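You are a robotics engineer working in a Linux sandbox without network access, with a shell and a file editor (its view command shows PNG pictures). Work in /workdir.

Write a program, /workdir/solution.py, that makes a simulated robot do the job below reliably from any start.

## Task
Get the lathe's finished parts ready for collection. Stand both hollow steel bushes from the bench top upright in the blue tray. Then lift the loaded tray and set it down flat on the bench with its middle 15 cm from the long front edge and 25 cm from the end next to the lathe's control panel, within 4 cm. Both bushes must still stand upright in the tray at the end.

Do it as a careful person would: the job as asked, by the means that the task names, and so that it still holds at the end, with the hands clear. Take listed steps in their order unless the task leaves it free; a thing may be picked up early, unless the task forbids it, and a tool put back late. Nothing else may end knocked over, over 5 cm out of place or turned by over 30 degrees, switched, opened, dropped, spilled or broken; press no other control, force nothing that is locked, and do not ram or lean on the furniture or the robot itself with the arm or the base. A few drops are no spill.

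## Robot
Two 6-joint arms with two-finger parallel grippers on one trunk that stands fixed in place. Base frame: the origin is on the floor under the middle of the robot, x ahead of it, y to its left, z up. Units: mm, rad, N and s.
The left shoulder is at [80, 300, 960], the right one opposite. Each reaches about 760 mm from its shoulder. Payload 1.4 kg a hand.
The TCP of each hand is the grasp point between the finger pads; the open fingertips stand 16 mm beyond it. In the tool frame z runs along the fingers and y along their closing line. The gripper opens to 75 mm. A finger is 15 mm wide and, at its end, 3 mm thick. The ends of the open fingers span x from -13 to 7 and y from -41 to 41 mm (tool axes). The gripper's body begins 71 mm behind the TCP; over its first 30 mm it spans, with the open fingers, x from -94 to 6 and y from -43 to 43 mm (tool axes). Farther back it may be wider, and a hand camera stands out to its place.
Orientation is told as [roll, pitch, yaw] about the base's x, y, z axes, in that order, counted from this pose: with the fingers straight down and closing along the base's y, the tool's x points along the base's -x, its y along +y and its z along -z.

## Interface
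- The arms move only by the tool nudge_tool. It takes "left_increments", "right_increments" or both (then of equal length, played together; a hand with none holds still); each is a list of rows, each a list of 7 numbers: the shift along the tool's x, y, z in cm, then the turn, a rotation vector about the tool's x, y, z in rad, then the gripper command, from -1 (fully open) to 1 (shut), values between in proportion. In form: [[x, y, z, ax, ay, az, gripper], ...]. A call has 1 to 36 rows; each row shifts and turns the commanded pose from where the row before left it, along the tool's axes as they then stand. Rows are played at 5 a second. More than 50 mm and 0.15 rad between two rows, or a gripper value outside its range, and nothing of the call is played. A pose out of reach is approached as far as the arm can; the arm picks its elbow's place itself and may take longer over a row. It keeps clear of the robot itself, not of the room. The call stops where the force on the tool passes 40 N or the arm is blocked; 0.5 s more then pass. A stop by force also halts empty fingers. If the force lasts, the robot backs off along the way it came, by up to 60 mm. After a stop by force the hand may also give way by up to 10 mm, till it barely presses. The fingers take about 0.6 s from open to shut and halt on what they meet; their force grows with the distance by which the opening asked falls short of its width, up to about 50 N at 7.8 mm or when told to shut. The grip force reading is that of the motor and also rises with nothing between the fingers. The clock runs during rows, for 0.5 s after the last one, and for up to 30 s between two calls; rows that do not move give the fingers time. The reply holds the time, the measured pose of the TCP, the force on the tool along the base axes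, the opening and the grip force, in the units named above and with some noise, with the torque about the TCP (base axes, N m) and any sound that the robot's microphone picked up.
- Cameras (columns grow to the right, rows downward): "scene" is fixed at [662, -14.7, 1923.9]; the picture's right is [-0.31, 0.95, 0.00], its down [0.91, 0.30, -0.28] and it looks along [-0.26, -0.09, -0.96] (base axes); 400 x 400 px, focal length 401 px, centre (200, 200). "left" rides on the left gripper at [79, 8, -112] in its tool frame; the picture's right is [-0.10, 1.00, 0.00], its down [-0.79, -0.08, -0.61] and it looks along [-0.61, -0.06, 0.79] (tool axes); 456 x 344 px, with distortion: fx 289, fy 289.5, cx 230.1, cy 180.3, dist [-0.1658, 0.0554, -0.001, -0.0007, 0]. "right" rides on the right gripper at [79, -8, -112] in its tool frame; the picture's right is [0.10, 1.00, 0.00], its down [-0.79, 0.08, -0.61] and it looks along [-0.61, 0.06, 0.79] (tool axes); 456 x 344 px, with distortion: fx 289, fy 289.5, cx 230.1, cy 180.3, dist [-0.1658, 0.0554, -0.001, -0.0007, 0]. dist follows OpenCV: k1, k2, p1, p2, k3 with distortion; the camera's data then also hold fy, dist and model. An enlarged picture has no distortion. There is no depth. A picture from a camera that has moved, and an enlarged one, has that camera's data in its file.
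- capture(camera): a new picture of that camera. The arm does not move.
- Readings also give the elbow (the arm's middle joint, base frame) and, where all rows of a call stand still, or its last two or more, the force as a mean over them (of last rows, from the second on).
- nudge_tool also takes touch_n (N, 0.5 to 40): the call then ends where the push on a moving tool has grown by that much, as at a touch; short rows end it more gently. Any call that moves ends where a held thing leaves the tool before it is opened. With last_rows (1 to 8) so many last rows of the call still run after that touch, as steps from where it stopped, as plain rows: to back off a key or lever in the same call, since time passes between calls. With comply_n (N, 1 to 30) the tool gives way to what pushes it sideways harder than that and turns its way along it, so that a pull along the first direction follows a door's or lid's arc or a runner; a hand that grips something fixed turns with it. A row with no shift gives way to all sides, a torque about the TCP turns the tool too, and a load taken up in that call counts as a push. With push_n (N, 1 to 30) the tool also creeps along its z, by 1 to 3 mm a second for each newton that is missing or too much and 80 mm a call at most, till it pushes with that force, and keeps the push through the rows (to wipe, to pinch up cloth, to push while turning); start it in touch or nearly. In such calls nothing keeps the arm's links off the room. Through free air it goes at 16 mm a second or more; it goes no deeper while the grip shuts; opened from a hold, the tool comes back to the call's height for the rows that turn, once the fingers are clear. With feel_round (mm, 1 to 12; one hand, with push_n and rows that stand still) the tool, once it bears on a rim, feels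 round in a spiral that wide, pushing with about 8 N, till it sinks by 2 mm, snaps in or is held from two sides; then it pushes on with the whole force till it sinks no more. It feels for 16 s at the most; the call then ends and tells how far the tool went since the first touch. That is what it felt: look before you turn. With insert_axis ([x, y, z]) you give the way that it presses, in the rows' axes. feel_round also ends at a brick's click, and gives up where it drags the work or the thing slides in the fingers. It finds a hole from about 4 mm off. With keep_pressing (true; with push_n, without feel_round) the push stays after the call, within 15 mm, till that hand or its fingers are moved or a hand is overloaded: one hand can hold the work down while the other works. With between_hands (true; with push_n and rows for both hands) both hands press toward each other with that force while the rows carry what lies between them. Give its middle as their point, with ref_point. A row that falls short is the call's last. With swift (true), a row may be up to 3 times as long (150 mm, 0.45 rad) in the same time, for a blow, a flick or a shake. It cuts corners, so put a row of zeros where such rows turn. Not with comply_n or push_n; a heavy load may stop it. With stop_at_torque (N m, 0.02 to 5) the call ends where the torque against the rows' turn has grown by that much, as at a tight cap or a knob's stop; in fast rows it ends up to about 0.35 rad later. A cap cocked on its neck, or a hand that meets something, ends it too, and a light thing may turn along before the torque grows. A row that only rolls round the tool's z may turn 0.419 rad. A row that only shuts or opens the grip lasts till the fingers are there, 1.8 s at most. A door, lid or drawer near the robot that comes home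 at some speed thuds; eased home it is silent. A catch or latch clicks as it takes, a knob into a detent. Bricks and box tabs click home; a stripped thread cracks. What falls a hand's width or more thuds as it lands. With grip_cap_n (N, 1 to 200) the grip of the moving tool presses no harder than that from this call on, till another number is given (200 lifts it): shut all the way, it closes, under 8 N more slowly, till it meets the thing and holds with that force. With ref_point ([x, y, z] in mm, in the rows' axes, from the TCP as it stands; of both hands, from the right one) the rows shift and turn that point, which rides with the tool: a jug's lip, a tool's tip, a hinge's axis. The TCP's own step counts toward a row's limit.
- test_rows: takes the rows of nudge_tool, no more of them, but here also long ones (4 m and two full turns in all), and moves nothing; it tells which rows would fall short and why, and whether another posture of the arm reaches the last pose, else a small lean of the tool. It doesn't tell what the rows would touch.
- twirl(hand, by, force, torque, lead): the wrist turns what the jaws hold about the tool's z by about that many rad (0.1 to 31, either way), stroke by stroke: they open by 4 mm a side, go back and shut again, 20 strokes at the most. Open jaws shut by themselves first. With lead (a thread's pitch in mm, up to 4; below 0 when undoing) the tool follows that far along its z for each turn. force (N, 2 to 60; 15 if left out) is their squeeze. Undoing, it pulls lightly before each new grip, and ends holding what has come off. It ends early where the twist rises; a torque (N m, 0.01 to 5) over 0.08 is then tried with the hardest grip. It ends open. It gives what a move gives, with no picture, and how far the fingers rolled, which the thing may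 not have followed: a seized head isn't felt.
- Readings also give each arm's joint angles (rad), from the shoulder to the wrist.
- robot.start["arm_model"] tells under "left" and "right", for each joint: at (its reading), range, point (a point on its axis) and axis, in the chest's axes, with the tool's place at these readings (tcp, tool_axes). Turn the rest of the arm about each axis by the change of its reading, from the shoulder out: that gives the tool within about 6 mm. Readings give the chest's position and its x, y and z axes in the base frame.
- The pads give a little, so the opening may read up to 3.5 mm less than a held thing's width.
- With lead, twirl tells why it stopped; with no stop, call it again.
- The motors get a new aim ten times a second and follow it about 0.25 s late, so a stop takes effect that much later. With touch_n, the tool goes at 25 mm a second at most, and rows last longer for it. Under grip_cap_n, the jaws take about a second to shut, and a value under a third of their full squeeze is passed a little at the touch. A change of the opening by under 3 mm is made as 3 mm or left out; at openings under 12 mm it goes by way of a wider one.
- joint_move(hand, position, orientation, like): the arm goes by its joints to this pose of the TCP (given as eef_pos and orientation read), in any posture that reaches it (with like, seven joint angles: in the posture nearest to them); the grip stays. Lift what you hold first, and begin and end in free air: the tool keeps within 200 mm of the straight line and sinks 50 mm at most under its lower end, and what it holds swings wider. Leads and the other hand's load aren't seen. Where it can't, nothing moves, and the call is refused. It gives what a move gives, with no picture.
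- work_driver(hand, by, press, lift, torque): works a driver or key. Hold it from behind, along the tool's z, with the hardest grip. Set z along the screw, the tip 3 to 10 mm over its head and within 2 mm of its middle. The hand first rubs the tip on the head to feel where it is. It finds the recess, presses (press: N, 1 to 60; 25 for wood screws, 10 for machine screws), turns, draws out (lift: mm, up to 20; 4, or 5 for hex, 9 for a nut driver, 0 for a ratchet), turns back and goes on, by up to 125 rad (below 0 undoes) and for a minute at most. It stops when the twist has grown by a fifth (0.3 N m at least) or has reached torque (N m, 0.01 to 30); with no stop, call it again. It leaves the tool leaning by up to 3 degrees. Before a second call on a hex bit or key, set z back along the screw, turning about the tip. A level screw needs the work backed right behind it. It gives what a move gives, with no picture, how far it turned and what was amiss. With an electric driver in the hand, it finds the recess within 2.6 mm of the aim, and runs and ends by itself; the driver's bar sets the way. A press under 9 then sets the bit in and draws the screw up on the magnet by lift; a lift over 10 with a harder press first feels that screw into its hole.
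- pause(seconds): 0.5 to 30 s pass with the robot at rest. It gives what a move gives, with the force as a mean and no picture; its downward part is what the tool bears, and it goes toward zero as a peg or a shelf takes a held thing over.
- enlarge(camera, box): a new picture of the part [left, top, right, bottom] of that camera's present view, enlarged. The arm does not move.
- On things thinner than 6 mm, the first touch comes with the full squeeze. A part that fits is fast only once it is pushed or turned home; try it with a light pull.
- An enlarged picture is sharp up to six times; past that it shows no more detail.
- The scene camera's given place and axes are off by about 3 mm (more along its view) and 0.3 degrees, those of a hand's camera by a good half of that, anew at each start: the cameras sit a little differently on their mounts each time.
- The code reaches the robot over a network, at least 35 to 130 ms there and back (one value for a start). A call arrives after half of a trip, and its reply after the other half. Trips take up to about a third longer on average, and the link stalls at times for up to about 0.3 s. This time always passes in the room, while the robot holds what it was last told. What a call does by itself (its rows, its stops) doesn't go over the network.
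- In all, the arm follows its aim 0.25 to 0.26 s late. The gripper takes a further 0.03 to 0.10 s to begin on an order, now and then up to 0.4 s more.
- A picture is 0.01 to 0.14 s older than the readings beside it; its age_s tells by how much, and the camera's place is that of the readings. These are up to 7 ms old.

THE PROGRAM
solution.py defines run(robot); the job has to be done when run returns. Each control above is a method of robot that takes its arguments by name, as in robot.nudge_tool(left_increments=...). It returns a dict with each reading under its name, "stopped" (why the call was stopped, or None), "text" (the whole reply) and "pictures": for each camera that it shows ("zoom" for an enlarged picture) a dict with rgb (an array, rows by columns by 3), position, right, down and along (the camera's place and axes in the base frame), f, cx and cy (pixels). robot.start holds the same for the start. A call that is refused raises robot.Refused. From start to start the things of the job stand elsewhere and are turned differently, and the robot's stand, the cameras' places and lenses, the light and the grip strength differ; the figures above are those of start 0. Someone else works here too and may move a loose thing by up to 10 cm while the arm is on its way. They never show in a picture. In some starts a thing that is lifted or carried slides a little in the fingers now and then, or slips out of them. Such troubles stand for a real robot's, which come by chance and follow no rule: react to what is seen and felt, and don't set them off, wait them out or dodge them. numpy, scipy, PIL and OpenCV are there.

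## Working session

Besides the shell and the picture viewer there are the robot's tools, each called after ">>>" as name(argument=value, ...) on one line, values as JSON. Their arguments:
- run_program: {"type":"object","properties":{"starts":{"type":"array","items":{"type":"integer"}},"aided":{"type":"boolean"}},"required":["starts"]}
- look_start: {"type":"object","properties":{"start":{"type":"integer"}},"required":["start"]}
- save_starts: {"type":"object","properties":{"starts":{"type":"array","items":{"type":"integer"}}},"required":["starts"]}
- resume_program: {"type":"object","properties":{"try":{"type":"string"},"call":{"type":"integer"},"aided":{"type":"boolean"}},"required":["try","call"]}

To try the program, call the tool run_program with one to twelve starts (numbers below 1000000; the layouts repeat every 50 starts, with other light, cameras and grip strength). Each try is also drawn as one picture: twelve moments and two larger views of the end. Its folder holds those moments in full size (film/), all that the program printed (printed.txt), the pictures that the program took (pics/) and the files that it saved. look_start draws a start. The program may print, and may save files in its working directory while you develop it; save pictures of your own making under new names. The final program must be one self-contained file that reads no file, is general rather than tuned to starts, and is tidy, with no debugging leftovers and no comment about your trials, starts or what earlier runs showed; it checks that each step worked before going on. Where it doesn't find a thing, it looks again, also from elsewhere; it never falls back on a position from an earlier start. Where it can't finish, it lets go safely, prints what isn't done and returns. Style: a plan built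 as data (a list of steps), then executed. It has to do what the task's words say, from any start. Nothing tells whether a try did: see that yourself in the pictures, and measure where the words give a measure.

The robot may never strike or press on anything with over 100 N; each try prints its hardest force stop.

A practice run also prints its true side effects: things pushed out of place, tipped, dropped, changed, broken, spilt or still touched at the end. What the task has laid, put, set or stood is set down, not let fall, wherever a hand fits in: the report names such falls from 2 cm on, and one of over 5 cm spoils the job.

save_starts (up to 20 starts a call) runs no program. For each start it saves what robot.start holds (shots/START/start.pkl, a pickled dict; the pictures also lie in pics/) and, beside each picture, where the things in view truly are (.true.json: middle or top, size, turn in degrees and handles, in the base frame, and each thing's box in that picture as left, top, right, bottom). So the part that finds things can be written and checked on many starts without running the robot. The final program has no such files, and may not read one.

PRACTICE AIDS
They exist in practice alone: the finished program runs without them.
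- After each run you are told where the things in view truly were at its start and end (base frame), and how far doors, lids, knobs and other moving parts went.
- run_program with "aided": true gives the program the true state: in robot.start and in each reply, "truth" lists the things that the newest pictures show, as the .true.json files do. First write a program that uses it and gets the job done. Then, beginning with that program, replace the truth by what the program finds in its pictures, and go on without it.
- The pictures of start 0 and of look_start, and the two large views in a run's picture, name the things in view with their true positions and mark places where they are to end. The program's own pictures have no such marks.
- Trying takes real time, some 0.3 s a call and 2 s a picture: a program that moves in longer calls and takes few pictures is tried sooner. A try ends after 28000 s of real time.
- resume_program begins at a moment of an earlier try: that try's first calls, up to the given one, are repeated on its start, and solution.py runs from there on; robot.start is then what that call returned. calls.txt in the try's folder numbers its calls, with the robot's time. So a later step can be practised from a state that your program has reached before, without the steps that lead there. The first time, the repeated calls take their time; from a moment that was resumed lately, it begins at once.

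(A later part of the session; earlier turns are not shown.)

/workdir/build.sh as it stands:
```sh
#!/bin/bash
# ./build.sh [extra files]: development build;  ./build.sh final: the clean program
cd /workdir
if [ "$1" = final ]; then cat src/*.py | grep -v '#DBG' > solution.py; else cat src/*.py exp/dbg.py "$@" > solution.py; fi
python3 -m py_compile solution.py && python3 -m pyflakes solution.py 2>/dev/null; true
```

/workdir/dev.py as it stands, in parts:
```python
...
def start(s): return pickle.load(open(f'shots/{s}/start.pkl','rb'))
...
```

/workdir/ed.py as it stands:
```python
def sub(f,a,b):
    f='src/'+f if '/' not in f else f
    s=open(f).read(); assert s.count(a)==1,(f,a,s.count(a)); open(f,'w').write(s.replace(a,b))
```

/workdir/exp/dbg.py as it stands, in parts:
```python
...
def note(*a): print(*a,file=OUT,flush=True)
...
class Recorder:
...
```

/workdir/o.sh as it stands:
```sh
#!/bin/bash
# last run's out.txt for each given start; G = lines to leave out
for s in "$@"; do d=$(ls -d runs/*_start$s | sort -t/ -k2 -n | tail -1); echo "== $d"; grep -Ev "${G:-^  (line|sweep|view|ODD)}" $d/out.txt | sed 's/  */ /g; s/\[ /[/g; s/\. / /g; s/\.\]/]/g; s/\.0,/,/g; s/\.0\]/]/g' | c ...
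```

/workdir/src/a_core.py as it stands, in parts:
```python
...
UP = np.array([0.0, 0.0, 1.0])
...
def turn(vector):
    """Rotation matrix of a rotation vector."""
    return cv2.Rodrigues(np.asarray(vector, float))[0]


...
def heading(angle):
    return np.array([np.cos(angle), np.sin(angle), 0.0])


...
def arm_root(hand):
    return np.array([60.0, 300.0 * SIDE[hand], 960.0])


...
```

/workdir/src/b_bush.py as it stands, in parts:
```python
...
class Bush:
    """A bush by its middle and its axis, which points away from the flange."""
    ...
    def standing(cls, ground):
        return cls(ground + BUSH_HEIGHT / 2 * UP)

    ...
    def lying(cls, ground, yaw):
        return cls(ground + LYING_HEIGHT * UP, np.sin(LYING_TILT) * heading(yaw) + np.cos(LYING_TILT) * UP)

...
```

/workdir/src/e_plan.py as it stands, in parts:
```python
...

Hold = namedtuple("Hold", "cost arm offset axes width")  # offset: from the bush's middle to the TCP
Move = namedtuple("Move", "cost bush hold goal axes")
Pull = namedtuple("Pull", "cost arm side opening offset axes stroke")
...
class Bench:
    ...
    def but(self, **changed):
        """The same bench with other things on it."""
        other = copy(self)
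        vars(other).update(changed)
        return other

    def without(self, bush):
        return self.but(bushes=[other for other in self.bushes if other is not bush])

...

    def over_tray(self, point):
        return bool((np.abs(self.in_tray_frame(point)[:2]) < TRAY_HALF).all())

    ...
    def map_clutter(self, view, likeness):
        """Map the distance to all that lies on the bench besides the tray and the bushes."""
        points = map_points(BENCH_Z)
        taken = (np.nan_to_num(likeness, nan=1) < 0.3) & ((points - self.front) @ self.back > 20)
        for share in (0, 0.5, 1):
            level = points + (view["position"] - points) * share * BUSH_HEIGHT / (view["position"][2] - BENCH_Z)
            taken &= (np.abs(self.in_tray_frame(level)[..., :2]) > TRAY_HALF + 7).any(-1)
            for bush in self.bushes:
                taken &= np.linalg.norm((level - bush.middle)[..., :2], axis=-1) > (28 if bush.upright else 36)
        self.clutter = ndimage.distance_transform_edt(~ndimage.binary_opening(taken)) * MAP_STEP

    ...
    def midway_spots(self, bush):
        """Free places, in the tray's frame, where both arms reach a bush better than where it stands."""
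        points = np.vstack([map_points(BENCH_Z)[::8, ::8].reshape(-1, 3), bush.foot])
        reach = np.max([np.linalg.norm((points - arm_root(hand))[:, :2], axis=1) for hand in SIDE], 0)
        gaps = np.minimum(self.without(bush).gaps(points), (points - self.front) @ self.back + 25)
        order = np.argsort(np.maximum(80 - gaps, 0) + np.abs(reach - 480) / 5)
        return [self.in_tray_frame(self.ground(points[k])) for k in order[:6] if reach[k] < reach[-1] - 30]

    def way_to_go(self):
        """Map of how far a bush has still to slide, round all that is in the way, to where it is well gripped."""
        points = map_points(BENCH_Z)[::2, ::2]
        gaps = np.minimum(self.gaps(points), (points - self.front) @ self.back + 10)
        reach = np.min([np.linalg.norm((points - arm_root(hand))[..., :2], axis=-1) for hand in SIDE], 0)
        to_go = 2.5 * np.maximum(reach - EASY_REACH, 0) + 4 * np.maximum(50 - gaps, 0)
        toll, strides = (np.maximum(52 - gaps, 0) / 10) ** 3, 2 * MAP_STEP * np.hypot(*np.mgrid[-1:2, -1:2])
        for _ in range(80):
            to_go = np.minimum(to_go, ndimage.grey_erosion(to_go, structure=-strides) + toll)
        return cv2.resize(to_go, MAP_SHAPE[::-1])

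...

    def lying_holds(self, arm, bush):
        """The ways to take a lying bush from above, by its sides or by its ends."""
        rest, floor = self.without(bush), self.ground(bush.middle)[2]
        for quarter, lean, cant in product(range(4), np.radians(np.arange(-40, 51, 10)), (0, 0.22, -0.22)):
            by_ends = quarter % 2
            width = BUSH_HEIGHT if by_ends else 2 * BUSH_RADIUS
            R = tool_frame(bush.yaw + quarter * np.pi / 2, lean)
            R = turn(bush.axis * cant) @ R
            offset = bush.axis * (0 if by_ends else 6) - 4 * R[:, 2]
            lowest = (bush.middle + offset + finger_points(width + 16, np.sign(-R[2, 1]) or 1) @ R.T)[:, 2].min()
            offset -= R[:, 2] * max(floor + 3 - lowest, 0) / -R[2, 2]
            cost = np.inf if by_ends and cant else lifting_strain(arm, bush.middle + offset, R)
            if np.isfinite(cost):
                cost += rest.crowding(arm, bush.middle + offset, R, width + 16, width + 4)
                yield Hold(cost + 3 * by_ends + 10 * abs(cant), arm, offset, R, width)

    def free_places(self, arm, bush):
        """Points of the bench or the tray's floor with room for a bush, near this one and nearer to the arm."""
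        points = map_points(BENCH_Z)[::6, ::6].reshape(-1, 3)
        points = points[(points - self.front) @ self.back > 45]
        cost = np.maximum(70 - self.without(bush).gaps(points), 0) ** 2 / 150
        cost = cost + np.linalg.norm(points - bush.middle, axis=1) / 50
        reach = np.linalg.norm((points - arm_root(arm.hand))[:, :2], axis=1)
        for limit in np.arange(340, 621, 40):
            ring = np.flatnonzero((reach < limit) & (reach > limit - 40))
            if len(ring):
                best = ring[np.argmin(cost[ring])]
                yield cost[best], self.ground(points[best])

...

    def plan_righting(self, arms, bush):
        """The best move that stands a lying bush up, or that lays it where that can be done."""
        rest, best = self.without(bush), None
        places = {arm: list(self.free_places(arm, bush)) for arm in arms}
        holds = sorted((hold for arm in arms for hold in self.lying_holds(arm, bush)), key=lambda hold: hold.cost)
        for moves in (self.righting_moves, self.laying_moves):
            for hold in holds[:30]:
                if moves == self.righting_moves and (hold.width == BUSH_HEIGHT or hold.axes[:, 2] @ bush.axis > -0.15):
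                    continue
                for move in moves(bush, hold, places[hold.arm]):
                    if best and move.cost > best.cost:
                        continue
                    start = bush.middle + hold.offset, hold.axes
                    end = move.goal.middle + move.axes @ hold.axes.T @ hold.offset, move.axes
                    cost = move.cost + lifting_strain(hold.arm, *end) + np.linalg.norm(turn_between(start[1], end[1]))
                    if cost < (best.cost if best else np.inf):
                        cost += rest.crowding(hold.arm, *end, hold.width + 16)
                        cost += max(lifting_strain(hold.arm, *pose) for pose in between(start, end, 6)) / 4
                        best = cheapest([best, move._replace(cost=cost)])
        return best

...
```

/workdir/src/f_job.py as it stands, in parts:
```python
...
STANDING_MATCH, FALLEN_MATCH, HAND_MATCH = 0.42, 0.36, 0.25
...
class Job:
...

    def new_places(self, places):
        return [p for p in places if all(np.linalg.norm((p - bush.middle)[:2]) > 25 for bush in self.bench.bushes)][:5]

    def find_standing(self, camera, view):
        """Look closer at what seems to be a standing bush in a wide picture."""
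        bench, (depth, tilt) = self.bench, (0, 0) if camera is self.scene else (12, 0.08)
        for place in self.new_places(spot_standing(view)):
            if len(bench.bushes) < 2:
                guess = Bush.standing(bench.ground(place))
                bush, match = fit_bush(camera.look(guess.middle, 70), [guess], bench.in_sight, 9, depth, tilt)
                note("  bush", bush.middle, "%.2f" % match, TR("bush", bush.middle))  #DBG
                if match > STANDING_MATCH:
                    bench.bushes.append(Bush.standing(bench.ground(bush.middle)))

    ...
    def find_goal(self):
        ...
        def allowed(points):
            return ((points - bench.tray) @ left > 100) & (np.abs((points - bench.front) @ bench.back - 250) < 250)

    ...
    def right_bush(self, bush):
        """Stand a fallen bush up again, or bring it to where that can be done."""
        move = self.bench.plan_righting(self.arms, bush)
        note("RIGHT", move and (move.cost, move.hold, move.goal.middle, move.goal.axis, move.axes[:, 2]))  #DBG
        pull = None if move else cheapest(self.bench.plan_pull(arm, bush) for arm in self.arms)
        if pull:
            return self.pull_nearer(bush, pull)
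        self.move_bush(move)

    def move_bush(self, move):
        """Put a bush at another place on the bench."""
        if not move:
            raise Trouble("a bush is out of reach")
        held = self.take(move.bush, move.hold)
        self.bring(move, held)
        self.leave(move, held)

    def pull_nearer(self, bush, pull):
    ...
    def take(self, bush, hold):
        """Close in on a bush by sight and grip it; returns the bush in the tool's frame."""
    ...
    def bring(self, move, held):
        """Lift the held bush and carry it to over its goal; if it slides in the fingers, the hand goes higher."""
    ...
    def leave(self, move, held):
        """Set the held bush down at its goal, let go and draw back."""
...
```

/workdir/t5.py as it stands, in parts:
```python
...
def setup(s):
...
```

View /workdir/runs/055_start839/film.png

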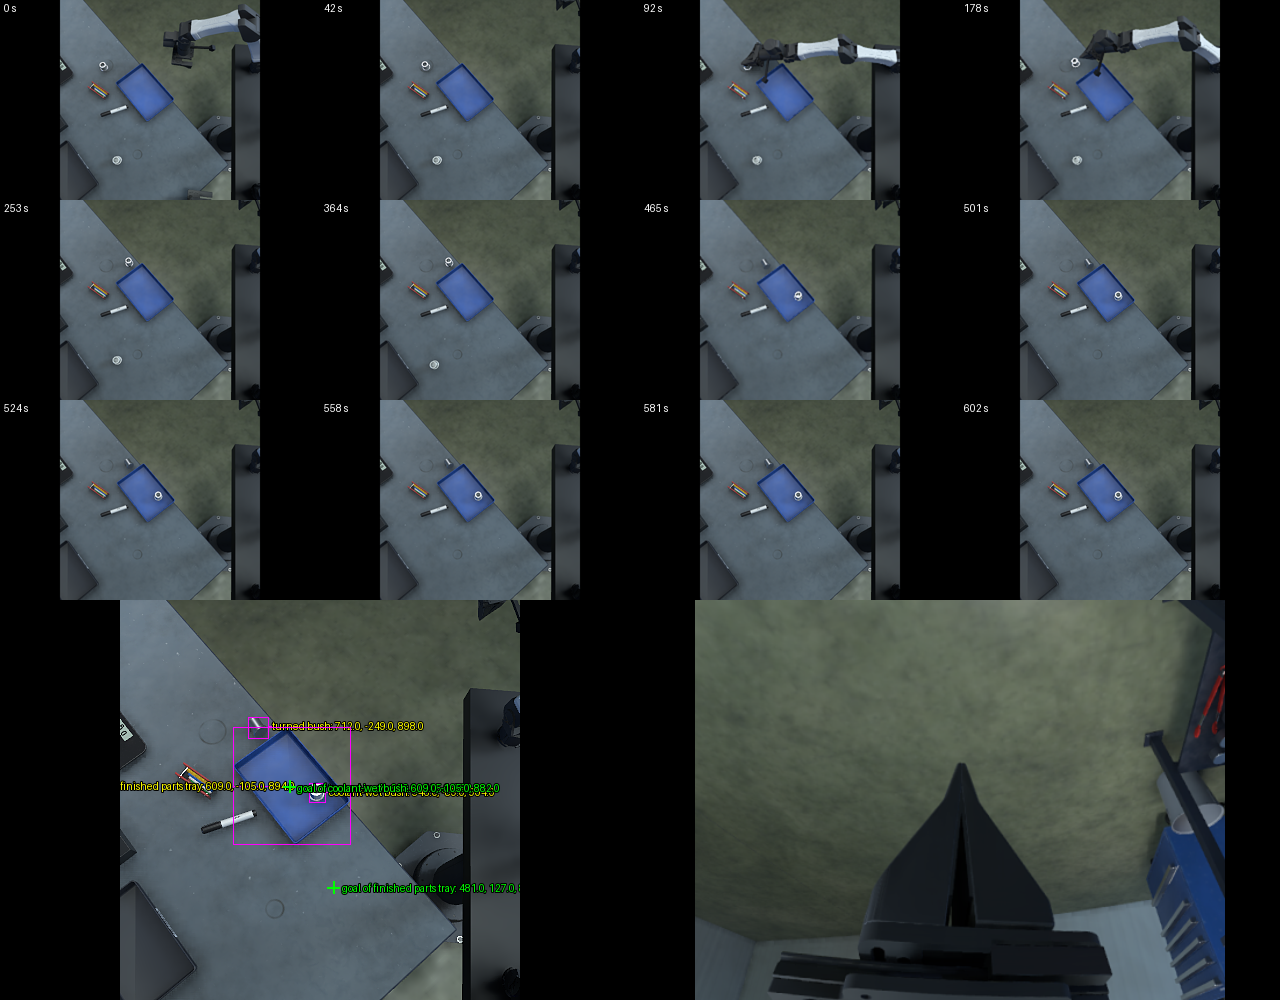

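```bash
cd /workdir && awk '{printf "%s:%d:%s ", $1,$2,substr($4,1,1)}' runs/055_start839/calls.txt | fold -w 200 | sed -n '7,16p'; echo; ls runs/055_start839/pics | grep "scene.png" | tr '\n' ' '; ls exp; sed -n 1,25p t22.py
```

```text
:n 139:234:e 140:236:n 141:236:n 142:236:e 143:238:n 144:238:e 145:242:n 146:243:n 147:246:n 148:249:n 149:253:n 150:253:e 151:253:c 152:254:e 153:254:e 154:261:n 155:261:e 156:262:n 157:263:e 158:264
:n 159:265:n 160:269:n 161:269:c 162:270:e 163:271:e 164:278:n 165:278:e 166:280:n 167:281:n 168:281:e 169:282:n 170:282:e 171:287:n 172:288:n 173:294:n 174:296:n 175:297:n 176:301:n 177:301:e 178:301
:c 179:302:e 180:302:e 181:310:n 182:310:e 183:312:n 184:312:n 185:312:e 186:314:n 187:314:e 188:318:n 189:319:n 190:321:n 191:326:n 192:328:n 193:329:n 194:333:n 195:333:e 196:333:c 197:334:e 198:335
:e 199:341:n 200:341:e 201:342:n 202:343:n 203:343:e 204:345:n 205:345:e 206:349:n 207:350:n 208:351:n 209:357:n 210:359:n 211:360:n 212:364:n 213:364:e 214:364:c 215:365:e 216:365:e 217:371:n 218:371
:e 219:372:n 220:373:n 221:373:e 222:375:n 223:375:e 224:378:n 225:379:n 226:381:n 227:386:n 228:388:n 229:389:n 230:393:n 231:393:e 232:393:c 233:394:e 234:394:e 235:400:n 236:400:e 237:402:n 238:402
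:e 239:404:n 240:405:n 241:405:e 242:406:n 243:408:n 244:409:n 245:410:n 246:410:e 247:411:n 248:412:n 249:412:e 250:413:n 251:413:e 252:415:n 253:415:e 254:416:n 255:417:n 256:417:e 257:419:n 258:420
:n 259:420:n 260:420:e 261:422:n 262:423:n 263:423:e 264:424:n 265:424:e 266:426:n 267:426:e 268:426:c 269:426:c 270:427:n 271:428:n 272:429:n 273:430:n 274:431:n 275:433:n 276:434:n 277:439:n 278:439
:c 279:440:e 280:440:e 281:446:n 282:446:e 283:448:n 284:448:e 285:449:n 286:450:n 287:450:e 288:452:n 289:453:n 290:455:n 291:455:e 292:457:n 293:458:n 294:458:e 295:459:n 296:460:n 297:464:n 298:465
:j 299:465:c 300:466:e 301:466:e 302:467:e 303:467:e 304:467:e 305:467:e 306:467:e 307:468:e 308:468:e 309:469:e 310:475:n 311:475:e 312:477:n 313:478:n 314:478:e 315:479:n 316:479:e 317:482:n 318:483
:n 319:485:n 320:488:n 321:490:n 322:494:n 323:494:e 324:494:c 325:496:e 326:496:e 327:496:e 328:496:e 329:496:e 330:496:e 331:497:e 332:497:e 333:498:e 334:498:e 335:501:c 336:502:e 337:502:e 338:502

000_scene.png 008_scene.png 011_scene.png 031_scene.png 055_scene.png 080_scene.png 099_scene.png 121_scene.png 142_scene.png 160_scene.png 177_scene.png 188_scene.png 206_scene.png 225_scene.png 244_scene.png 263_scene.png 300_scene.png 310_scene.png 332_scene.png 358_scene.png 369_scene.png 380_scene.png 391_scene.png 402_scene.png 413_scene.png 424_scene.png 435_scene.png 446_scene.png 457_scene.png 468_scene.png 479_scene.png 490_scene.png 501_scene.png 512_scene.png 523_scene.png 534_scene.png 545_scene.png 556_scene.png b2.py
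base.py
dbg.py
e1.py
e2.py
e3.py
e4.py
e5.py
e6.py
e7.py
e8.py
lydata.py
peek.py
probe.py
pull.py
pullx.py
r3.py
rail.py
reach.py
topple.py
# offline: sequences of pulls on disturbed layouts; final grip cost / dead ends
import os; os.environ['OMP_NUM_THREADS']=os.environ['OPENBLAS_NUM_THREADS']='1'
from t5 import *
import multiprocessing as mp, pickle
cv2.setNumThreads(1)
FAR=[4,8,13,16,20,21,23,24,26,29,30,32,33,38,39,41,43]
def scen(k):
    rng=np.random.default_rng(k); s=FAR[k%len(FAR)] if k<85 else k%50
    arms,b=setup(s)
    for _ in range(200):
        if k<len(FAR): break
        c=b.but(bushes=[Bush(x.middle.copy()) for x in b.bushes]); d=heading(rng.uniform(0,6.3))*rng.uniform(40,100); w=rng.integers(3)
        if w==2: c.tray=b.tray+d
        else: c.bushes[w].middle+=d
        if (c.tray-c.front)@c.back>70 and all(c.without(x).gaps(x.foot[None])[0]>32 and not c.over_tray(x.middle) and (x.middle-c.front)@c.back>35 and min(bearing(h,x.middle)[1] for h in SIDE)<770 for x in c.bushes): b=c; break
    out=[]
    try: c=b.plan_carry(arms)
    except Trouble: return k,s,[('nocarry',0,0,0)]
    for x in b.bushes:
        for n in range(16):
            m=b.plan_loading(arms,x,c.spots)
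            q=None if m and m.cost<14 else cheapest(b.plan_pull(a,x) for a in arms)
            if not q: break
            L=np.linalg.norm(q.stroke); d=0.65*q.stroke/L-0.35*heading(bearing(q.arm.hand,x.middle)[0])
            x.middle=x.middle+d/np.linalg.norm(d)*L*rng.uniform(.3,.65)
```

```bash
cd /workdir && sed -n 1,22p t5.py; ./build.sh; cat > t24.py <<'E'
# offline: lying bushes far out; is there a righting / laying move?
import os; os.environ['OMP_NUM_THREADS']=os.environ['OPENBLAS_NUM_THREADS']='1'
from t5 import *
import multiprocessing as mp, time
cv2.setNumThreads(1)
arms,b0=setup(39)
def one(a):
    r,yaw=a
    b=b0.but(bushes=[]); b.tray=np.array([609,-105,880.]); b.tray_axes=turn(UP*np.radians(-46))
    g=arm_root('right')+r*heading(np.radians(4.5 if r>=650 else 4.5)); g[2]=880
    if r!=654: b.tray=b.tray+[-100,100,0]
    x=Bush.lying(g,np.radians(yaw)); b.bushes=[Bush.standing(b.tray+[-63,16,4]),x]
    t=time.time(); m=b.plan_righting(arms,x); t=time.time()-t
    return (f"{m.cost:4.0f}{'U' if m.goal.upright else 'L'}" if m else '    -'),t
R=[600,620,640,654,660,680]; Y=list(range(0,360,20))
with mp.Pool(8) as p: out=p.map(one,[(r,y) for r in R for y in Y])
print('   ',' '.join(f'{y:5d}' for y in Y))
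for i,r in enumerate(R): print(r,' '.join(o[0] for o in out[i*len(Y):(i+1)*len(Y)]))
print('max t',max(o[1] for o in out))
E
python3 t24.py
```

```text
from dev import *
import time,sys
G=load_src(); G['note']=lambda *a:None; globals().update(G); np.set_printoptions(precision=0,suppress=True,linewidth=150); rad=np.radians
def setup(s):
    r=start(s)
    class R_: start=r
    arms=[Arm(R_,h) for h in SIDE]
    T=truth(s); t=T['finished parts tray']; b=Bench(); b.tray=np.array(t['centre'])-[0,0,14]; b.tray_axes=turn(UP*rad(t['yaw']))
    B=bench_of(T.values()) or bench_of([dict(name='inspection bench',top=[690,{22:-410,30:-310}.get(s%50,-360),880],yaw=-90)])
    b.front,b.back,b.goal=B[0],B[1],B[0]+150*B[1]-250*B[2]
    b.bushes=[Bush(np.array(T[n]['centre'],float)) for n in ('coolant-wet bush','turned bush')]
    v=r['pictures']['scene']
    return arms,b
if __name__=='__main__':
  for s in range(50):
    arms,b=setup(s)
    t0=time.time(); c=b.plan_carry(arms); t1=time.time()
    P=[b.plan_loading(arms,x,c.spots) for x in b.bushes]
    print(s,c.arm.hand[0],'%.0f'%(c.cost-20),c.point[:2],'l%.0f t%.0f'%(np.degrees(np.arccos(-c.axes[2,2])),np.degrees(turn_between(b.tray_axes,c.end_axes)[2])),'|',*['%s r%.0f c%.0f l%.0f;'%(p.hold.arm.hand[0],bearing(p.hold.arm.hand,p.bush.foot)[1],p.cost,np.degrees(np.arccos(-p.axes[2,2]))) if p else '-' for p in P],end=' ')
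    for p,x in zip(P,b.bushes):
        if not p or p.cost>14:
            t0=time.time(); q=cheapest(b.plan_pull(a,x) for a in arms); out=heading(bearing(q.arm.hand,x.foot)[0])
        0    20    40    60    80   100   120   140   160   180   200   220   240   260   280   300   320   340
600   41L   41L   42L   37L   36L   36L   36L   37L   14U   15U   15U   17U   18U   36L   36L   36L  298L   41L
620   41L   42L   45L   77L   37L   36L   37L  255U   19U   19U   20U   20U     -   37L   36L   37L   56L   43L
640   45L   46L   48L     -   40L   38L     -   51L   20U   20U   21U   21U     -   40L   38L     -     -   47L
654     -  142L     -     -     -     -     -     -   25U   27U  176U  100U     -     -     -     -     -     -
660     -     -     -     -     -     -     -     -   22U   43U   23U     -     -     -     -     -     -     -
680     -     -     -     -     -     -     -     -     -     -     -     -     -     -     -     -     -     -
max t 2.7264935970306396
```

```bash
cd /workdir && cat > e1.py <<'E'
from ed import sub
P='src/e_plan.py'
sub(P,'''        for quarter, lean, cant in product(range(4), np.radians(np.arange(-40, 51, 10)), (0, 0.22, -0.22)):
''','''        for quarter, lean, cant in product(range(4), np.radians(np.arange(-40, 61, 5)), (0, 0.22, -0.22, 0.4, -0.4)):
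''')
E
grep -n "product(range(4), np.radians" src/e_plan.py; PYTHONPATH=. python3 e1.py; python3 t24.py
```

```text
258:        for quarter, lean, cant in product(range(4), np.radians(np.arange(-40, 51, 10)), (0, 0.22, -0.22)):
        0    20    40    60    80   100   120   140   160   180   200   220   240   260   280   300   320   340
600   41L   41L   42L   37L   36L   36L   14U   16U   14U   15U   15U   17U   18U   19U   36L   36L   39L   40L
620   41L   42L   45L   48L   37L   36L   17U   19U   16U   16U   18U   19U   19U   37L   36L   37L   41L   41L
640   45L   46L   47L   50L   40L   38L   43U   30U   16U   17U   20U   19U   20U   40L   38L   54L   47L   46L
654   41L   71L  118L   91L  111L  235L  143L   34U   21U   19U   31U  100U   23U  111L  235L  143L   54L   44L
660   51L   49L   49L   90L   56L   55L  813L   32U   17U   20U   20U   20U   21U   56L   54L  813L   53L   49L
680   60L   51L   52L     -  815L  814L     -   33U   28U   24U   20U   20U   94U  814L  813L     -  356L   59L
max t 7.004015207290649
```

```bash
cd /workdir && cat > e2.py <<'E'
from ed import sub
P,J='src/e_plan.py','src/f_job.py'
sub(P,'''    def lying_holds(self, arm, bush):
        """The ways to take a lying bush from above, by its sides or by its ends."""
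''','''    def lying_holds(self, arm, bush, slants):
        """The ways to take a lying bush from above, by its sides or by its ends, with these leans and cants."""
''')
sub(P,'''product(range(4), np.radians(np.arange(-40, 61, 5)), (0, 0.22, -0.22, 0.4, -0.4)):''','''product(range(4), *slants):''')
sub(P,'''    def plan_righting(self, arms, bush):''','''    def plan_righting(self, arms, bush, slants):''')
sub(P,'''self.lying_holds(arm, bush)), key''','''self.lying_holds(arm, bush, slants)), key''')
sub(P,'''
Hold = namedtuple(''','''PLAIN_SLANTS = np.radians(np.arange(-40, 51, 10)), (0, 0.22, -0.22)  # the hand's leans and cants at a lying bush
FAR_SLANTS = np.radians(np.arange(40, 56, 2.5)), (0, 0.22, -0.22, 0.33, -0.33, 0.44, -0.44)

Hold = namedtuple(''')
sub(J,'''        move = self.bench.plan_righting(self.arms, bush)
        note("RIGHT", move and (move.cost, move.hold, move.goal.middle, move.goal.axis, move.axes[:, 2]))  #DBG
''','''        move = self.bench.plan_righting(self.arms, bush, PLAIN_SLANTS)
''')
sub(J,'''        self.move_bush(move)

''','''        self.move_bush(move or self.bench.plan_righting(self.arms, bush, FAR_SLANTS))

''')
sub(J,'''        held = self.take(move.bush, move.hold)
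        self.bring(move, held)
        self.leave(move, held)
''','''        note("MOVE %.0f" % move.cost, move.hold.width, move.hold.offset, np.degrees(np.arccos(-move.hold.axes[2, 2])), np.degrees(np.arcsin(move.hold.axes[2, 1])), move.goal.middle, move.goal.axis)  #DBG
        held = self.take(move.bush, move.hold)
        self.bring(move, held)
        self.leave(move, held)
''')
E
PYTHONPATH=. python3 e2.py; sed -i 's/b.plan_righting(arms,x)/b.plan_righting(arms,x,FAR_SLANTS)/; s/^R=.*; Y/R=[640,654,660,680]; Y/' t24.py; python3 t24.py; cat exp/r3.py | head -30
```

```text
        0    20    40    60    80   100   120   140   160   180   200   220   240   260   280   300   320   340
640   45L   46L   47L   49L   40L   38L   44L   18U   17U   18U   19U   19U   19U   40L   38L   44L   43L   43L
654   41L   71L  118L   53L   88L  176L  143L   32U   21U   18U   31U  100U   23U   88L  176L  143L   48L   42L
660   50L   48L   48L   54L   56L   46L     -   18U   18U   19U   20U   19U   20U   56L   45L     -   52L   49L
680   60L   50L   50L     -     -     -     -   33U   20U   23U   20U   20U   24U     -     -     -   63L   54L
max t 8.4717857837677
ROUNDS=4
np.set_printoptions(precision=2)
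```

```bash
cd /workdir && python3 - <<'E'
import numpy as np
from PIL import Image
import base64,zlib
im=np.array(Image.open('runs/055_start839/pics/008_scene.png').convert('RGB'))
open('exp/res839.py','w').write('''
import base64,zlib
_FIRST=np.frombuffer(zlib.decompress(base64.b64decode(%r)),np.uint8).reshape(%r)
_rinit=Recorder.__init__
def _init(s,r):
    _rinit(s,r); s.start=dict(r.start); pics={}
    for c in ('scene','left','right'):
        x=r.capture(camera=c); pics[c]=x['pictures'][c]
    s.start.update(x); s.start['pictures']=pics
Recorder.__init__=_init
def HARNESS(job): job.first_view={'rgb':_FIRST}
TROUBLES=8
'''%(base64.b64encode(zlib.compress(im.tobytes())),im.shape))
E
./build.sh exp/res839.py; sed -n '296,300p;321,325p' runs/055_start839/calls.txt
```

```text
296 460.5 s nudge_tool
297 464.9 s nudge_tool
298 465.7 s joint_move
299 465.7 s capture
300 466.8 s enlarge
321 490.5 s nudge_tool
322 494.7 s nudge_tool
323 494.8 s enlarge
324 494.9 s capture
325 496.0 s enlarge
```

>>> resume_program(try="055_start839", call=322, aided=true)

```text
start 839: the program ran to its end; ended at 1125 s after 782 calls; force stops 0; side effects: bush on the floor; bush was dropped, not set down; picture: runs/057_start839/film.png
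truly, at the start (base frame, mm): turned bush middle [834.0, -219.0, 900.0], turned 57.0 degrees; finished parts tray top [614.0, -107.0, 882.0], turned -45.0 degrees; coolant-wet bush middle [701.0, 225.0, 900.0], turned 40.0 degrees; finished parts tray middle [614.0, -107.0, 894.0], turned -45.0 degrees; inspection bench top [1025.0, -120.0, 880.0], turned -45.0 degrees
truly, at the end (base frame, mm): turned bush middle [61.0, 301.0, 20.0], turned -28.0 degrees; finished parts tray top [488.0, 121.0, 882.0], turned -42.0 degrees; coolant-wet bush middle [430.0, 151.0, 904.0], turned -23.0 degrees; finished parts tray middle [488.0, 121.0, 894.0], turned -42.0 degrees; inspection bench top [1025.0, -120.0, 880.0], turned -45.0 degrees
truly, parts that move: parts scale tare button slides from 0 (shut) to 2 (open) mm: -0 at the start, -0 to -0 on the way, -0 at the end; control off button slides from 0 (shut) to 3 (open) mm: -0 at the start, -0 to -0 on the way, -0 at the end
Trouble: a pose is out of reach
Trouble: stopped in row 2 (right hand): the held thing left the tool; the commanded pose is now the measured one
Trouble: stopped in row 1 (right hand): the held thing left the tool; the commanded pose is now the measured one
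Trouble: stopped in row 2 (right hand): the held thing left the tool; the commanded pose is now the measured one
Trouble: a bush is not seen
Trouble: a bush is not seen
Trouble: a bush is not seen
Trouble: a bush is not seen
Trouble: a bush is not seen
Not done: stand the second bush in the tray; lift the loaded tray to its place
```

```bash
cd /workdir && G='^  (line|sweep|view|ODD|tray|bush|learn|lying|sight|front|end|goal|held:|SHOT)' ./o.sh 839 | cut -c1-150 | head -70
```

```text
== runs/057_start839
STEP find the tray's place on the bench
STEP stand the second bush in the tray
MOVE 204 32.0 [-9.5 4.7 11.2] 53.855963366431716 25.062467461839834 [450 15 897.5] [0.8 -0.6 -0.1]
 grip 0 30.3 56.7
TROUBLE a pose is out of reach
 grip 50.3 50.3 0.1
STEP stand the second bush in the tray
MOVE 237 40.0 [-2.8 -1.7 2.3] 54.99999999999999 0.0 [435 30 897.5] [0.5 -0.9 -0.1]
 grip 0 39.8 56.6
 held bush: slide -0.2 match 0.18 [6.6 3.4 6.2] hand 933 T=[708, -246, 937] y33.0 t91 z[909, 964]
 held bush: slide -0.5 match 0.17 [4.3 2.9 6.5] hand 932 T=[675, -217, 936] y32.0 t90 z[908, 964]
 held bush: slide 2.0 match 0.14 [-4.3 -2.1 4 ] hand 935 T=[639, -179, 939] y33.0 t91 z[911, 967]
 held bush: slide -0.1 match 0.17 [4.2 2.3 6.1] hand 951 T=[608, -145, 955] y32.0 t90 z[927, 983]
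 held bush: slide 0.3 match 0.18 [3.9 2.6 5.7] hand 955 T=[573, -111, 959] y32.0 t90 z[932, 987]
 held bush: slide 1.1 match 0.21 [6 3.9 4.9] hand 957 T=[540, -76, 961] y31.0 t89 z[933, 989]
 held bush: slide 0.9 match 0.21 [6.4 4.5 5.1] hand 957 T=[506, -43, 961] y31.0 t89 z[934, 989]
 held bush: slide 3.1 match 0.26 [4.1 2.6 2.9] hand 936 T=[469, -10, 938] y31.0 t89 z[911, 965]
 held bush: slide 1.9 match 0.26 [0.9 -0.4 4.1] hand 916 T=[437, 24, 919] y30.0 t89 z[892, 947]
 PEEK [425 22.9 916.3] T=[437, 24, 919] y30.0 t89 z[892, 947]
 PEEK [437 33.7 896.4] T=[449, 35, 899] y31.0 t89 z[872, 927]
 wanted [435 30 897.5] miss [-5.1 -5.7 -3.7]
 grip 60.0 59.8 0.0
STEP stand the second bush in the tray
MOVE 13 32.0 [4 -10.7 8.3] 32.42145191578703 -12.534893149613515 [435 30 905.5] [0.2 -0.2 0.9]
 grip 0 30.9 57.0
 held bush: slide -1.2 match 0.40 [1.2 0.7 7.2] hand 928 T=[448, 32, 924] y39.0 t95 z[895, 953]
 held bush: slide -0.3 match 0.36 [0.1 1.3 6.3] hand 938 T=[445, 30, 929] y18.0 t77 z[898, 960]
 held bush: slide 0.2 match 0.39 [-0.7 2 5.8] hand 942 T=[442, 31, 928] y7.0 t59 z[894, 962]
 held bush: slide -2.2 match 0.36 [-0.3 0.6 8.2] hand 941 T=[442, 30, 925] y1.0 t40 z[892, 958]
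 held bush: slide 0.3 match 0.34 [-0.5 1.2 5.7] hand 941 T=[445, 31, 925] y1.0 t22 z[897, 954]
 PEEK [428.9 29.1 941.1] T=[445, 31, 925] y1.0 t22 z[897, 954]
 PEEK [430.6 30.8 920.7] T=[447, 33, 906] y1.0 t21 z[877, 934]
 wanted [435 30 905.5] miss [1.3 -0.5 -6.4]
 grip 52.0 52.0 0.1
STEP stand the second bush in the tray
PLAN [('right', array([435.9, 36.4, 900 ]), 'cost 7.4 lean 43')] | carry 34.4 right [-4.3 83.5 22.8]
 grip 0 30.9 56.8
ODD ['stopped in row 2 (right hand): the held thing left the tool; the commanded pose is now the measured one']
 STOP stopped in row 2 (right hand): the held thing left the tool; the commanded pose is now the measured one 2 pos [435.7 44 947 ] cmd [436.2 45.1 95
TROUBLE stopped in row 2 (right hand): the held thing left the tool; the commanded pose is now the measured one
 grip 38.0 38.1 0.1
STEP stand the second bush in the tray
PLAN [('right', array([428.4, 29.9, 900 ]), 'cost 7.4 lean 43')] | carry 34.4 right [-4.3 83.5 22.8]
 grip 0 30.9 56.6
 held bush: slide -4.1 match 0.15 [9.6 9.9 10.1] hand 932 T=[419, 15, 900] y-34.0 t0 z[880, 920]
ODD ['stopped in row 1 (right hand): the held thing left the tool; the commanded pose is now the measured one']
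 STOP stopped in row 1 (right hand): the held thing left the tool; the commanded pose is now the measured one 4 pos [432.1 40.5 941.4] cmd [464.5 7.9 
TROUBLE stopped in row 1 (right hand): the held thing left the tool; the commanded pose is now the measured one
 grip 38.0 38.1 0.1
STEP stand the second bush in the tray
PLAN [('right', array([414.6, 12.6, 900 ]), 'cost 7.4 lean 43')] | carry 34.4 right [-4.3 83.5 22.8]
 grip 0 30.9 56.7
 held bush: slide 16.1 match 0.47 [-4.2 -4.8 -10.1] hand 927 T=[410, 8, 900] y-39.0 t0 z[880, 920]
BUSH SLID
ODD ['heard: thud', 'stopped in row 2 (right hand): the held thing left the tool; the commanded pose is now the measured one']
 STOP stopped in row 2 (right hand): the held thing left the tool; the commanded pose is now the measured one 2 pos [413.9 18.6 952.4] cmd [417.3 21.9
TROUBLE stopped in row 2 (right hand): the held thing left the tool; the commanded pose is now the measured one
ODD ['heard: thud, thud']
 grip 38.0 38.1 0.1
STEP lift the loaded tray to its place
PLAN [('right', array([545.9, -63.9, 904 ]), 'cost 101.4 lean 35')] | carry 34.4 right [-4.3 83.5 22.8]
PULL r 607 cost -22.3 beyond 24 lean 52 [22.3 55.7 -0 ] open 0 [0.6 0.7 1.4 0.1 1.5 1.6]
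 pulled [-13.6 -6.9 0 ] 0.79
STEP lift the loaded tray to its place
PLAN [('right', array([550.3, -55.7, 904 ]), 'cost 98.7 lean 35')] | carry 32.8 right [-3.4 83.5 22.8]
PULL r 606 cost -17.1 beyond 24 lean 52 [21.5 56 -0 ] open 0 [0.6 0.7 1.4 0.1 1.5 1.6]
 pulled [-11.5 0 0 ] 0.36
STEP lift the loaded tray to its place
CARRY right 28.5 [123.5 22.4 22.3] lean 45 [0 0 5]
```

View /workdir/runs/057_start839/film.png

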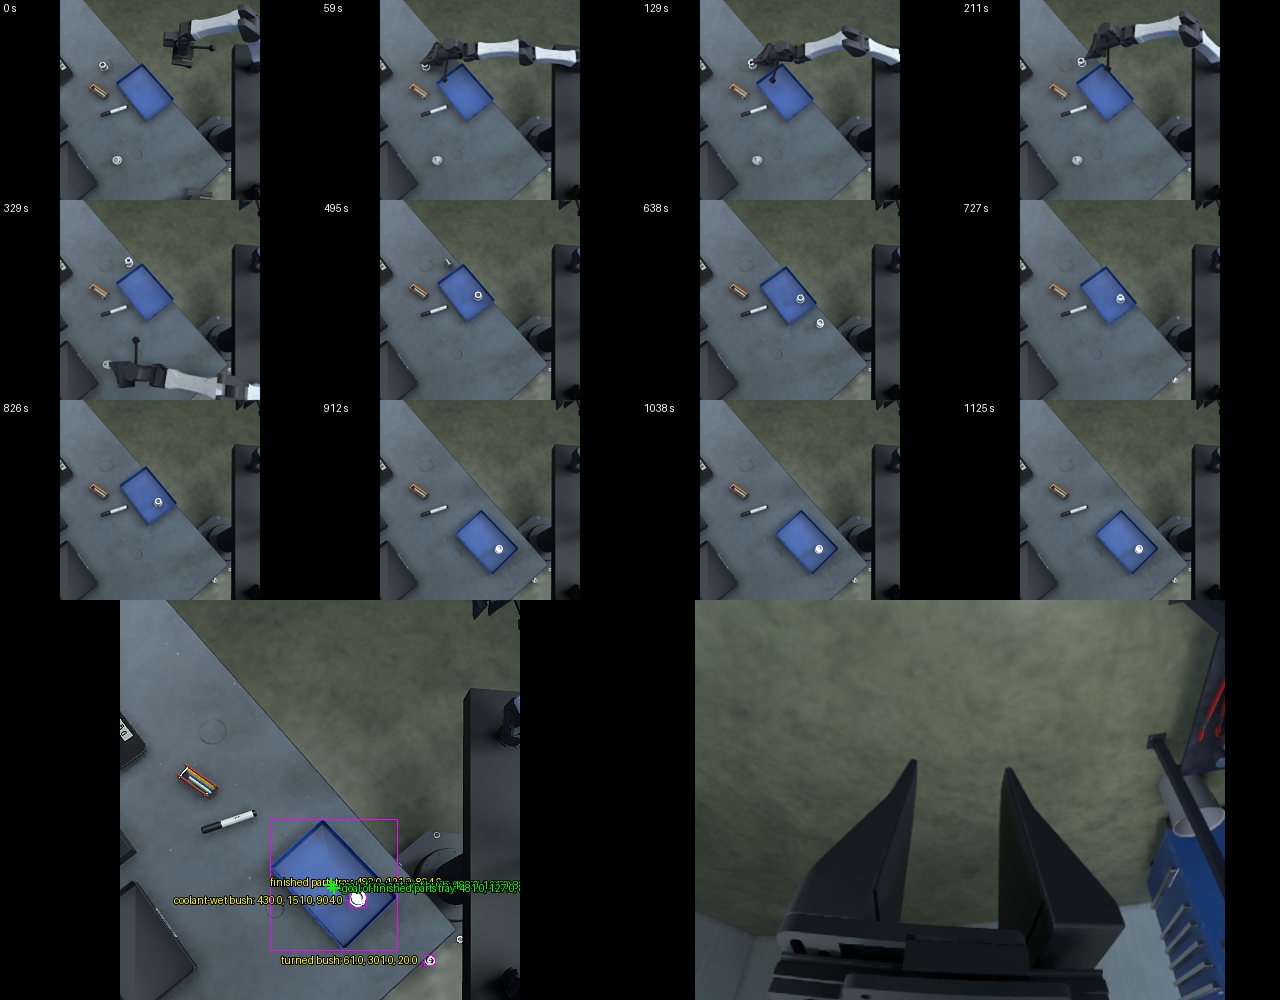

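```bash
cd /workdir && G='^  (line|sweep|view|ODD|learn|sight|front|end|goal|held|SHOT|grip|tray)' ./o.sh 839 | cut -c1-130 | awk '/thud, thud/{f=1} f' | grep -E "bush|lying|STEP" | head -22; ls runs/057_start839/pics | grep scene.png | tr '\n' ' '
```

```text
 bush [528.2 -78.2 904 ] 0.79 T=[534, -76, 904] y-47.0 t0 z[884, 924]
 bush [264 49 900] 0.12 T=[534, -76, 904] y-47.0 t0 z[884, 924]
 bush [605 185.9 900 ] 0.15 T=[534, -76, 904] y-47.0 t0 z[884, 924]
 bush [260.5 -8.2 900 ] 0.09 T=[534, -76, 904] y-47.0 t0 z[884, 924]
 bush [322.8 48.4 900 ] 0.13 T=[534, -76, 904] y-47.0 t0 z[884, 924]
 lying -41 [259.2 275.9 897.9] 0.18 T=[534, -76, 904] y-47.0 t0 z[884, 924]
 lying 39 [699.7 -119.4 901.6] 0.22 T=[534, -76, 904] y-47.0 t0 z[884, 924]
 lying 145 [158.1 -648.8 898.5] 0.24 T=[534, -76, 904] y-47.0 t0 z[884, 924]
 lying -49 [649.9 -227.2 901.1] 0.20 T=[534, -76, 904] y-47.0 t0 z[884, 924]
 lying 44 [473.8 -61.1 902.5] 0.22 T=[534, -76, 904] y-47.0 t0 z[884, 924]
 bush [604.4 187.2 900 ] 0.15 T=[534, -76, 904] y-47.0 t0 z[884, 924]
 bush [269.6 51.8 900 ] 0.12 T=[534, -76, 904] y-47.0 t0 z[884, 924]
 bush [323.9 48.9 900 ] 0.10 T=[534, -76, 904] y-47.0 t0 z[884, 924]
 bush [846.6 -106.2 900 ] 0.18 T=[534, -76, 904] y-47.0 t0 z[884, 924]
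 bush [792.4 -75.5 900 ] 0.19 T=[534, -76, 904] y-47.0 t0 z[884, 924]
 lying -50 [247.7 266.5 897.4] 0.18 T=[534, -76, 904] y-47.0 t0 z[884, 924]
 lying 42 [709.2 -132.6 901.6] 0.21 T=[534, -76, 904] y-47.0 t0 z[884, 924]
 lying 145 [158.6 -648 898.2] 0.22 T=[534, -76, 904] y-47.0 t0 z[884, 924]
 lying -48 [649.7 -226.8 901.1] 0.20 T=[534, -76, 904] y-47.0 t0 z[884, 924]
 lying 42 [474.6 -60.6 901.8] 0.22 T=[534, -76, 904] y-47.0 t0 z[884, 924]
 bush [951.5 121.5 901.8] 0.20 T=[534, -76, 904] y-47.0 t0 z[884, 924]
 bush [860.4 434.7 895.2] 0.17 T=[534, -76, 904] y-47.0 t0 z[884, 924]
1020_scene.png 1031_scene.png 1086_scene.png 1097_scene.png 365_scene.png 372_scene.png 383_scene.png 407_scene.png 464_scene.png 507_scene.png 527_scene.png 547_scene.png 568_scene.png 579_scene.png 648_scene.png 659_scene.png 728_scene.png 739_scene.png 822_scene.png 833_scene.png 888_scene.png 899_scene.png 954_scene.png 965_scene.png 
```

```bash
cd /workdir && G='^  (line|sweep|ODD|learn|sight|front|end|goal|held|SHOT|grip|tray)' ./o.sh 839 | cut -c1-110 | awk '/thud, thud/{f=1} f' | grep -E -B1 "STEP|(bush|lying).*\] 0\.(3[3-9]|[4-9])" | grep -v '^--' | head -30
```

```text
ODD ['heard: thud, thud']
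 bush [528.2 -78.2 904 ] 0.79 T=[534, -76, 904] y-47.0 t0 z[884, 924]
 view 54
 bush [596 -349 899] 0.38 T=[534, -76, 904] y-47.0 t0 z[884, 924]
 view 66
 bush [545.9 -63.9 916 ] 0.52 T=[534, -76, 904] y-47.0 t0 z[884, 924]
STEP lift the loaded tray to its place
 pulled [-13.6 -6.9 0 ] 0.79
 bush [532.2 -70.9 904 ] 0.81 T=[538, -69, 904] y-39.0 t0 z[884, 924]
 view 89
 bush [596.4 -350.9 899.4] 0.40 T=[538, -69, 904] y-39.0 t0 z[884, 924]
 view 101
 bush [550.3 -55.7 916.1] 0.48 T=[538, -69, 904] y-39.0 t0 z[884, 924]
STEP lift the loaded tray to its place
 pulled [-11.5 0 0 ] 0.36
 bush [537.1 -60 904 ] 0.78 T=[543, -58, 904] y-28.0 t0 z[884, 924]
 view 124
 bush [593.8 -350.8 901.1] 0.39 T=[543, -58, 904] y-28.0 t0 z[884, 924]
 view 136
 bush [556 -44 915.5] 0.49 T=[543, -58, 904] y-28.0 t0 z[884, 924]
STEP lift the loaded tray to its place
 view 145
 bush [425.8 146.8 904 ] 0.74 T=[430, 151, 904] y-23.0 t0 z[884, 924]
 view 165
 bush [595.5 -350.4 900 ] 0.39 T=[430, 151, 904] y-23.0 t0 z[884, 924]
 view 177
 bush [429.7 158.1 916.1] 0.39 T=[430, 151, 904] y-23.0 t0 z[884, 924]
 bush [669.6 -7.8 899.4] 0.11 T=[430, 151, 904] y-23.0 t0 z[884, 924]
STEP stand the second bush in the tray
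TROUBLE a bush is not seen
```

```bash
cd /workdir && cat > e3.py <<'E'
from ed import sub
P,J='src/e_plan.py','src/f_job.py'
sub(J,'''    def new_places(self, places):
        return [p for p in places if all(np.linalg.norm((p - bush.middle)[:2]) > 25 for bush in self.bench.bushes)][:5]
''','''    def new_places(self, places, apart=25):
        """The first few of these places that are on the bench and so far apart from the bushes already found."""
        bench = self.bench
        places = [p for p in places if bench.front is None or bench.from_front(p) > -15]
        return [p for p in places if all(np.linalg.norm((p - bush.middle)[:2]) > apart for bush in bench.bushes)][:5]
''')
sub(J,'''        """Look closer at what seems to be a standing bush in a wide picture."""
        bench, (depth, tilt) = self.bench, (0, 0) if camera is self.scene else (12, 0.08)
''','''        """Look closer at what seems to be a standing bush in a wide picture; a hand's camera places it less surely."""
        bench, (depth, tilt, apart) = self.bench, (0, 0, 25) if camera is self.scene else (12, 0.08, 55)
''')
sub(J,'''                if match > STANDING_MATCH:
''','''                if match > STANDING_MATCH and self.new_places([bush.middle], apart):
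''')
sub(J,'''(np.abs((points - bench.front) @ bench.back - 250) < 250)''','''(np.abs(bench.from_front(points) - 250) < 250)''')
sub(P,'''    def over_tray(self, point):''','''    def from_front(self, points):
        return (points - self.front) @ self.back

    def over_tray(self, point):''')
sub(P,'''((points - self.front) @ self.back > 20)''','''(self.from_front(points) > 20)''')
sub(P,'''(points - self.front) @ self.back + 25)''','''self.from_front(points) - 10)''')
sub(P,'''(points - self.front) @ self.back + 10)''','''self.from_front(points) + 10)''')
sub(P,'''        points = points[(points - self.front) @ self.back > 45]
        cost = np.maximum(70 - self.without(bush).gaps(points), 0) ** 2 / 150
        cost = cost + np.linalg.norm(points - bush.middle, axis=1) / 50
''','''        points = points[self.from_front(points) > 45]
        gaps = np.minimum(self.without(bush).gaps(points), self.from_front(points) - 35)
        cost = np.maximum(70 - gaps, 0) ** 2 / 150 + np.linalg.norm(points - bush.middle, axis=1) / 50
''')
E
PYTHONPATH=. python3 e3.py; ./build.sh exp/res839.py; sed -i 's/FAR_SLANTS/PLAIN_SLANTS/; s/^R=.*; Y/R=[520,600]; Y/' t24.py; python3 t24.py
```

```text
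        0    20    40    60    80   100   120   140   160   180   200   220   240   260   280   300   320   340
520   47L   47L   42L   41L   41L   40L   16U   22U   22U   21U   19U   19U   17U   15U   40L   40L   41L   43L
600   48L   48L   49L   43L   42L   41L   41L   45L   22U   22U   22U   23U   24U   42L   42L   41L  301L   48L
max t 3.721933126449585
```

>>> resume_program(try="055_start839", call=322, aided=true)

```text
start 839: the program ran to its end; ended at 718 s after 246 calls; force stops 0; side effects: none; picture: runs/058_start839/film.png
truly, at the start (base frame, mm): turned bush middle [834.0, -219.0, 900.0], turned 57.0 degrees; finished parts tray top [614.0, -107.0, 882.0], turned -45.0 degrees; coolant-wet bush middle [701.0, 225.0, 900.0], turned 40.0 degrees; finished parts tray middle [614.0, -107.0, 894.0], turned -45.0 degrees; inspection bench top [1025.0, -120.0, 880.0], turned -45.0 degrees
truly, at the end (base frame, mm): turned bush middle [557.0, 108.0, 904.0], turned 96.0 degrees; finished parts tray top [479.0, 120.0, 882.0], turned 9.0 degrees; coolant-wet bush middle [431.0, 76.0, 904.0], turned 9.0 degrees; finished parts tray middle [479.0, 120.0, 894.0], turned 9.0 degrees; inspection bench top [1025.0, -120.0, 880.0], turned -45.0 degrees
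Done.
```

```bash
cd /workdir && ./build.sh final && python3 lint.py && awk 'length>120 {print FNR": "length}' solution.py; grep -n -E "note\(|DBG|PEEK|SHOT|truth|base64" solution.py; cp solution.py final_v2.py; diff final_v1.py final_v2.py | grep -c '^>'
```

```text
unused []
991: 122
27
```

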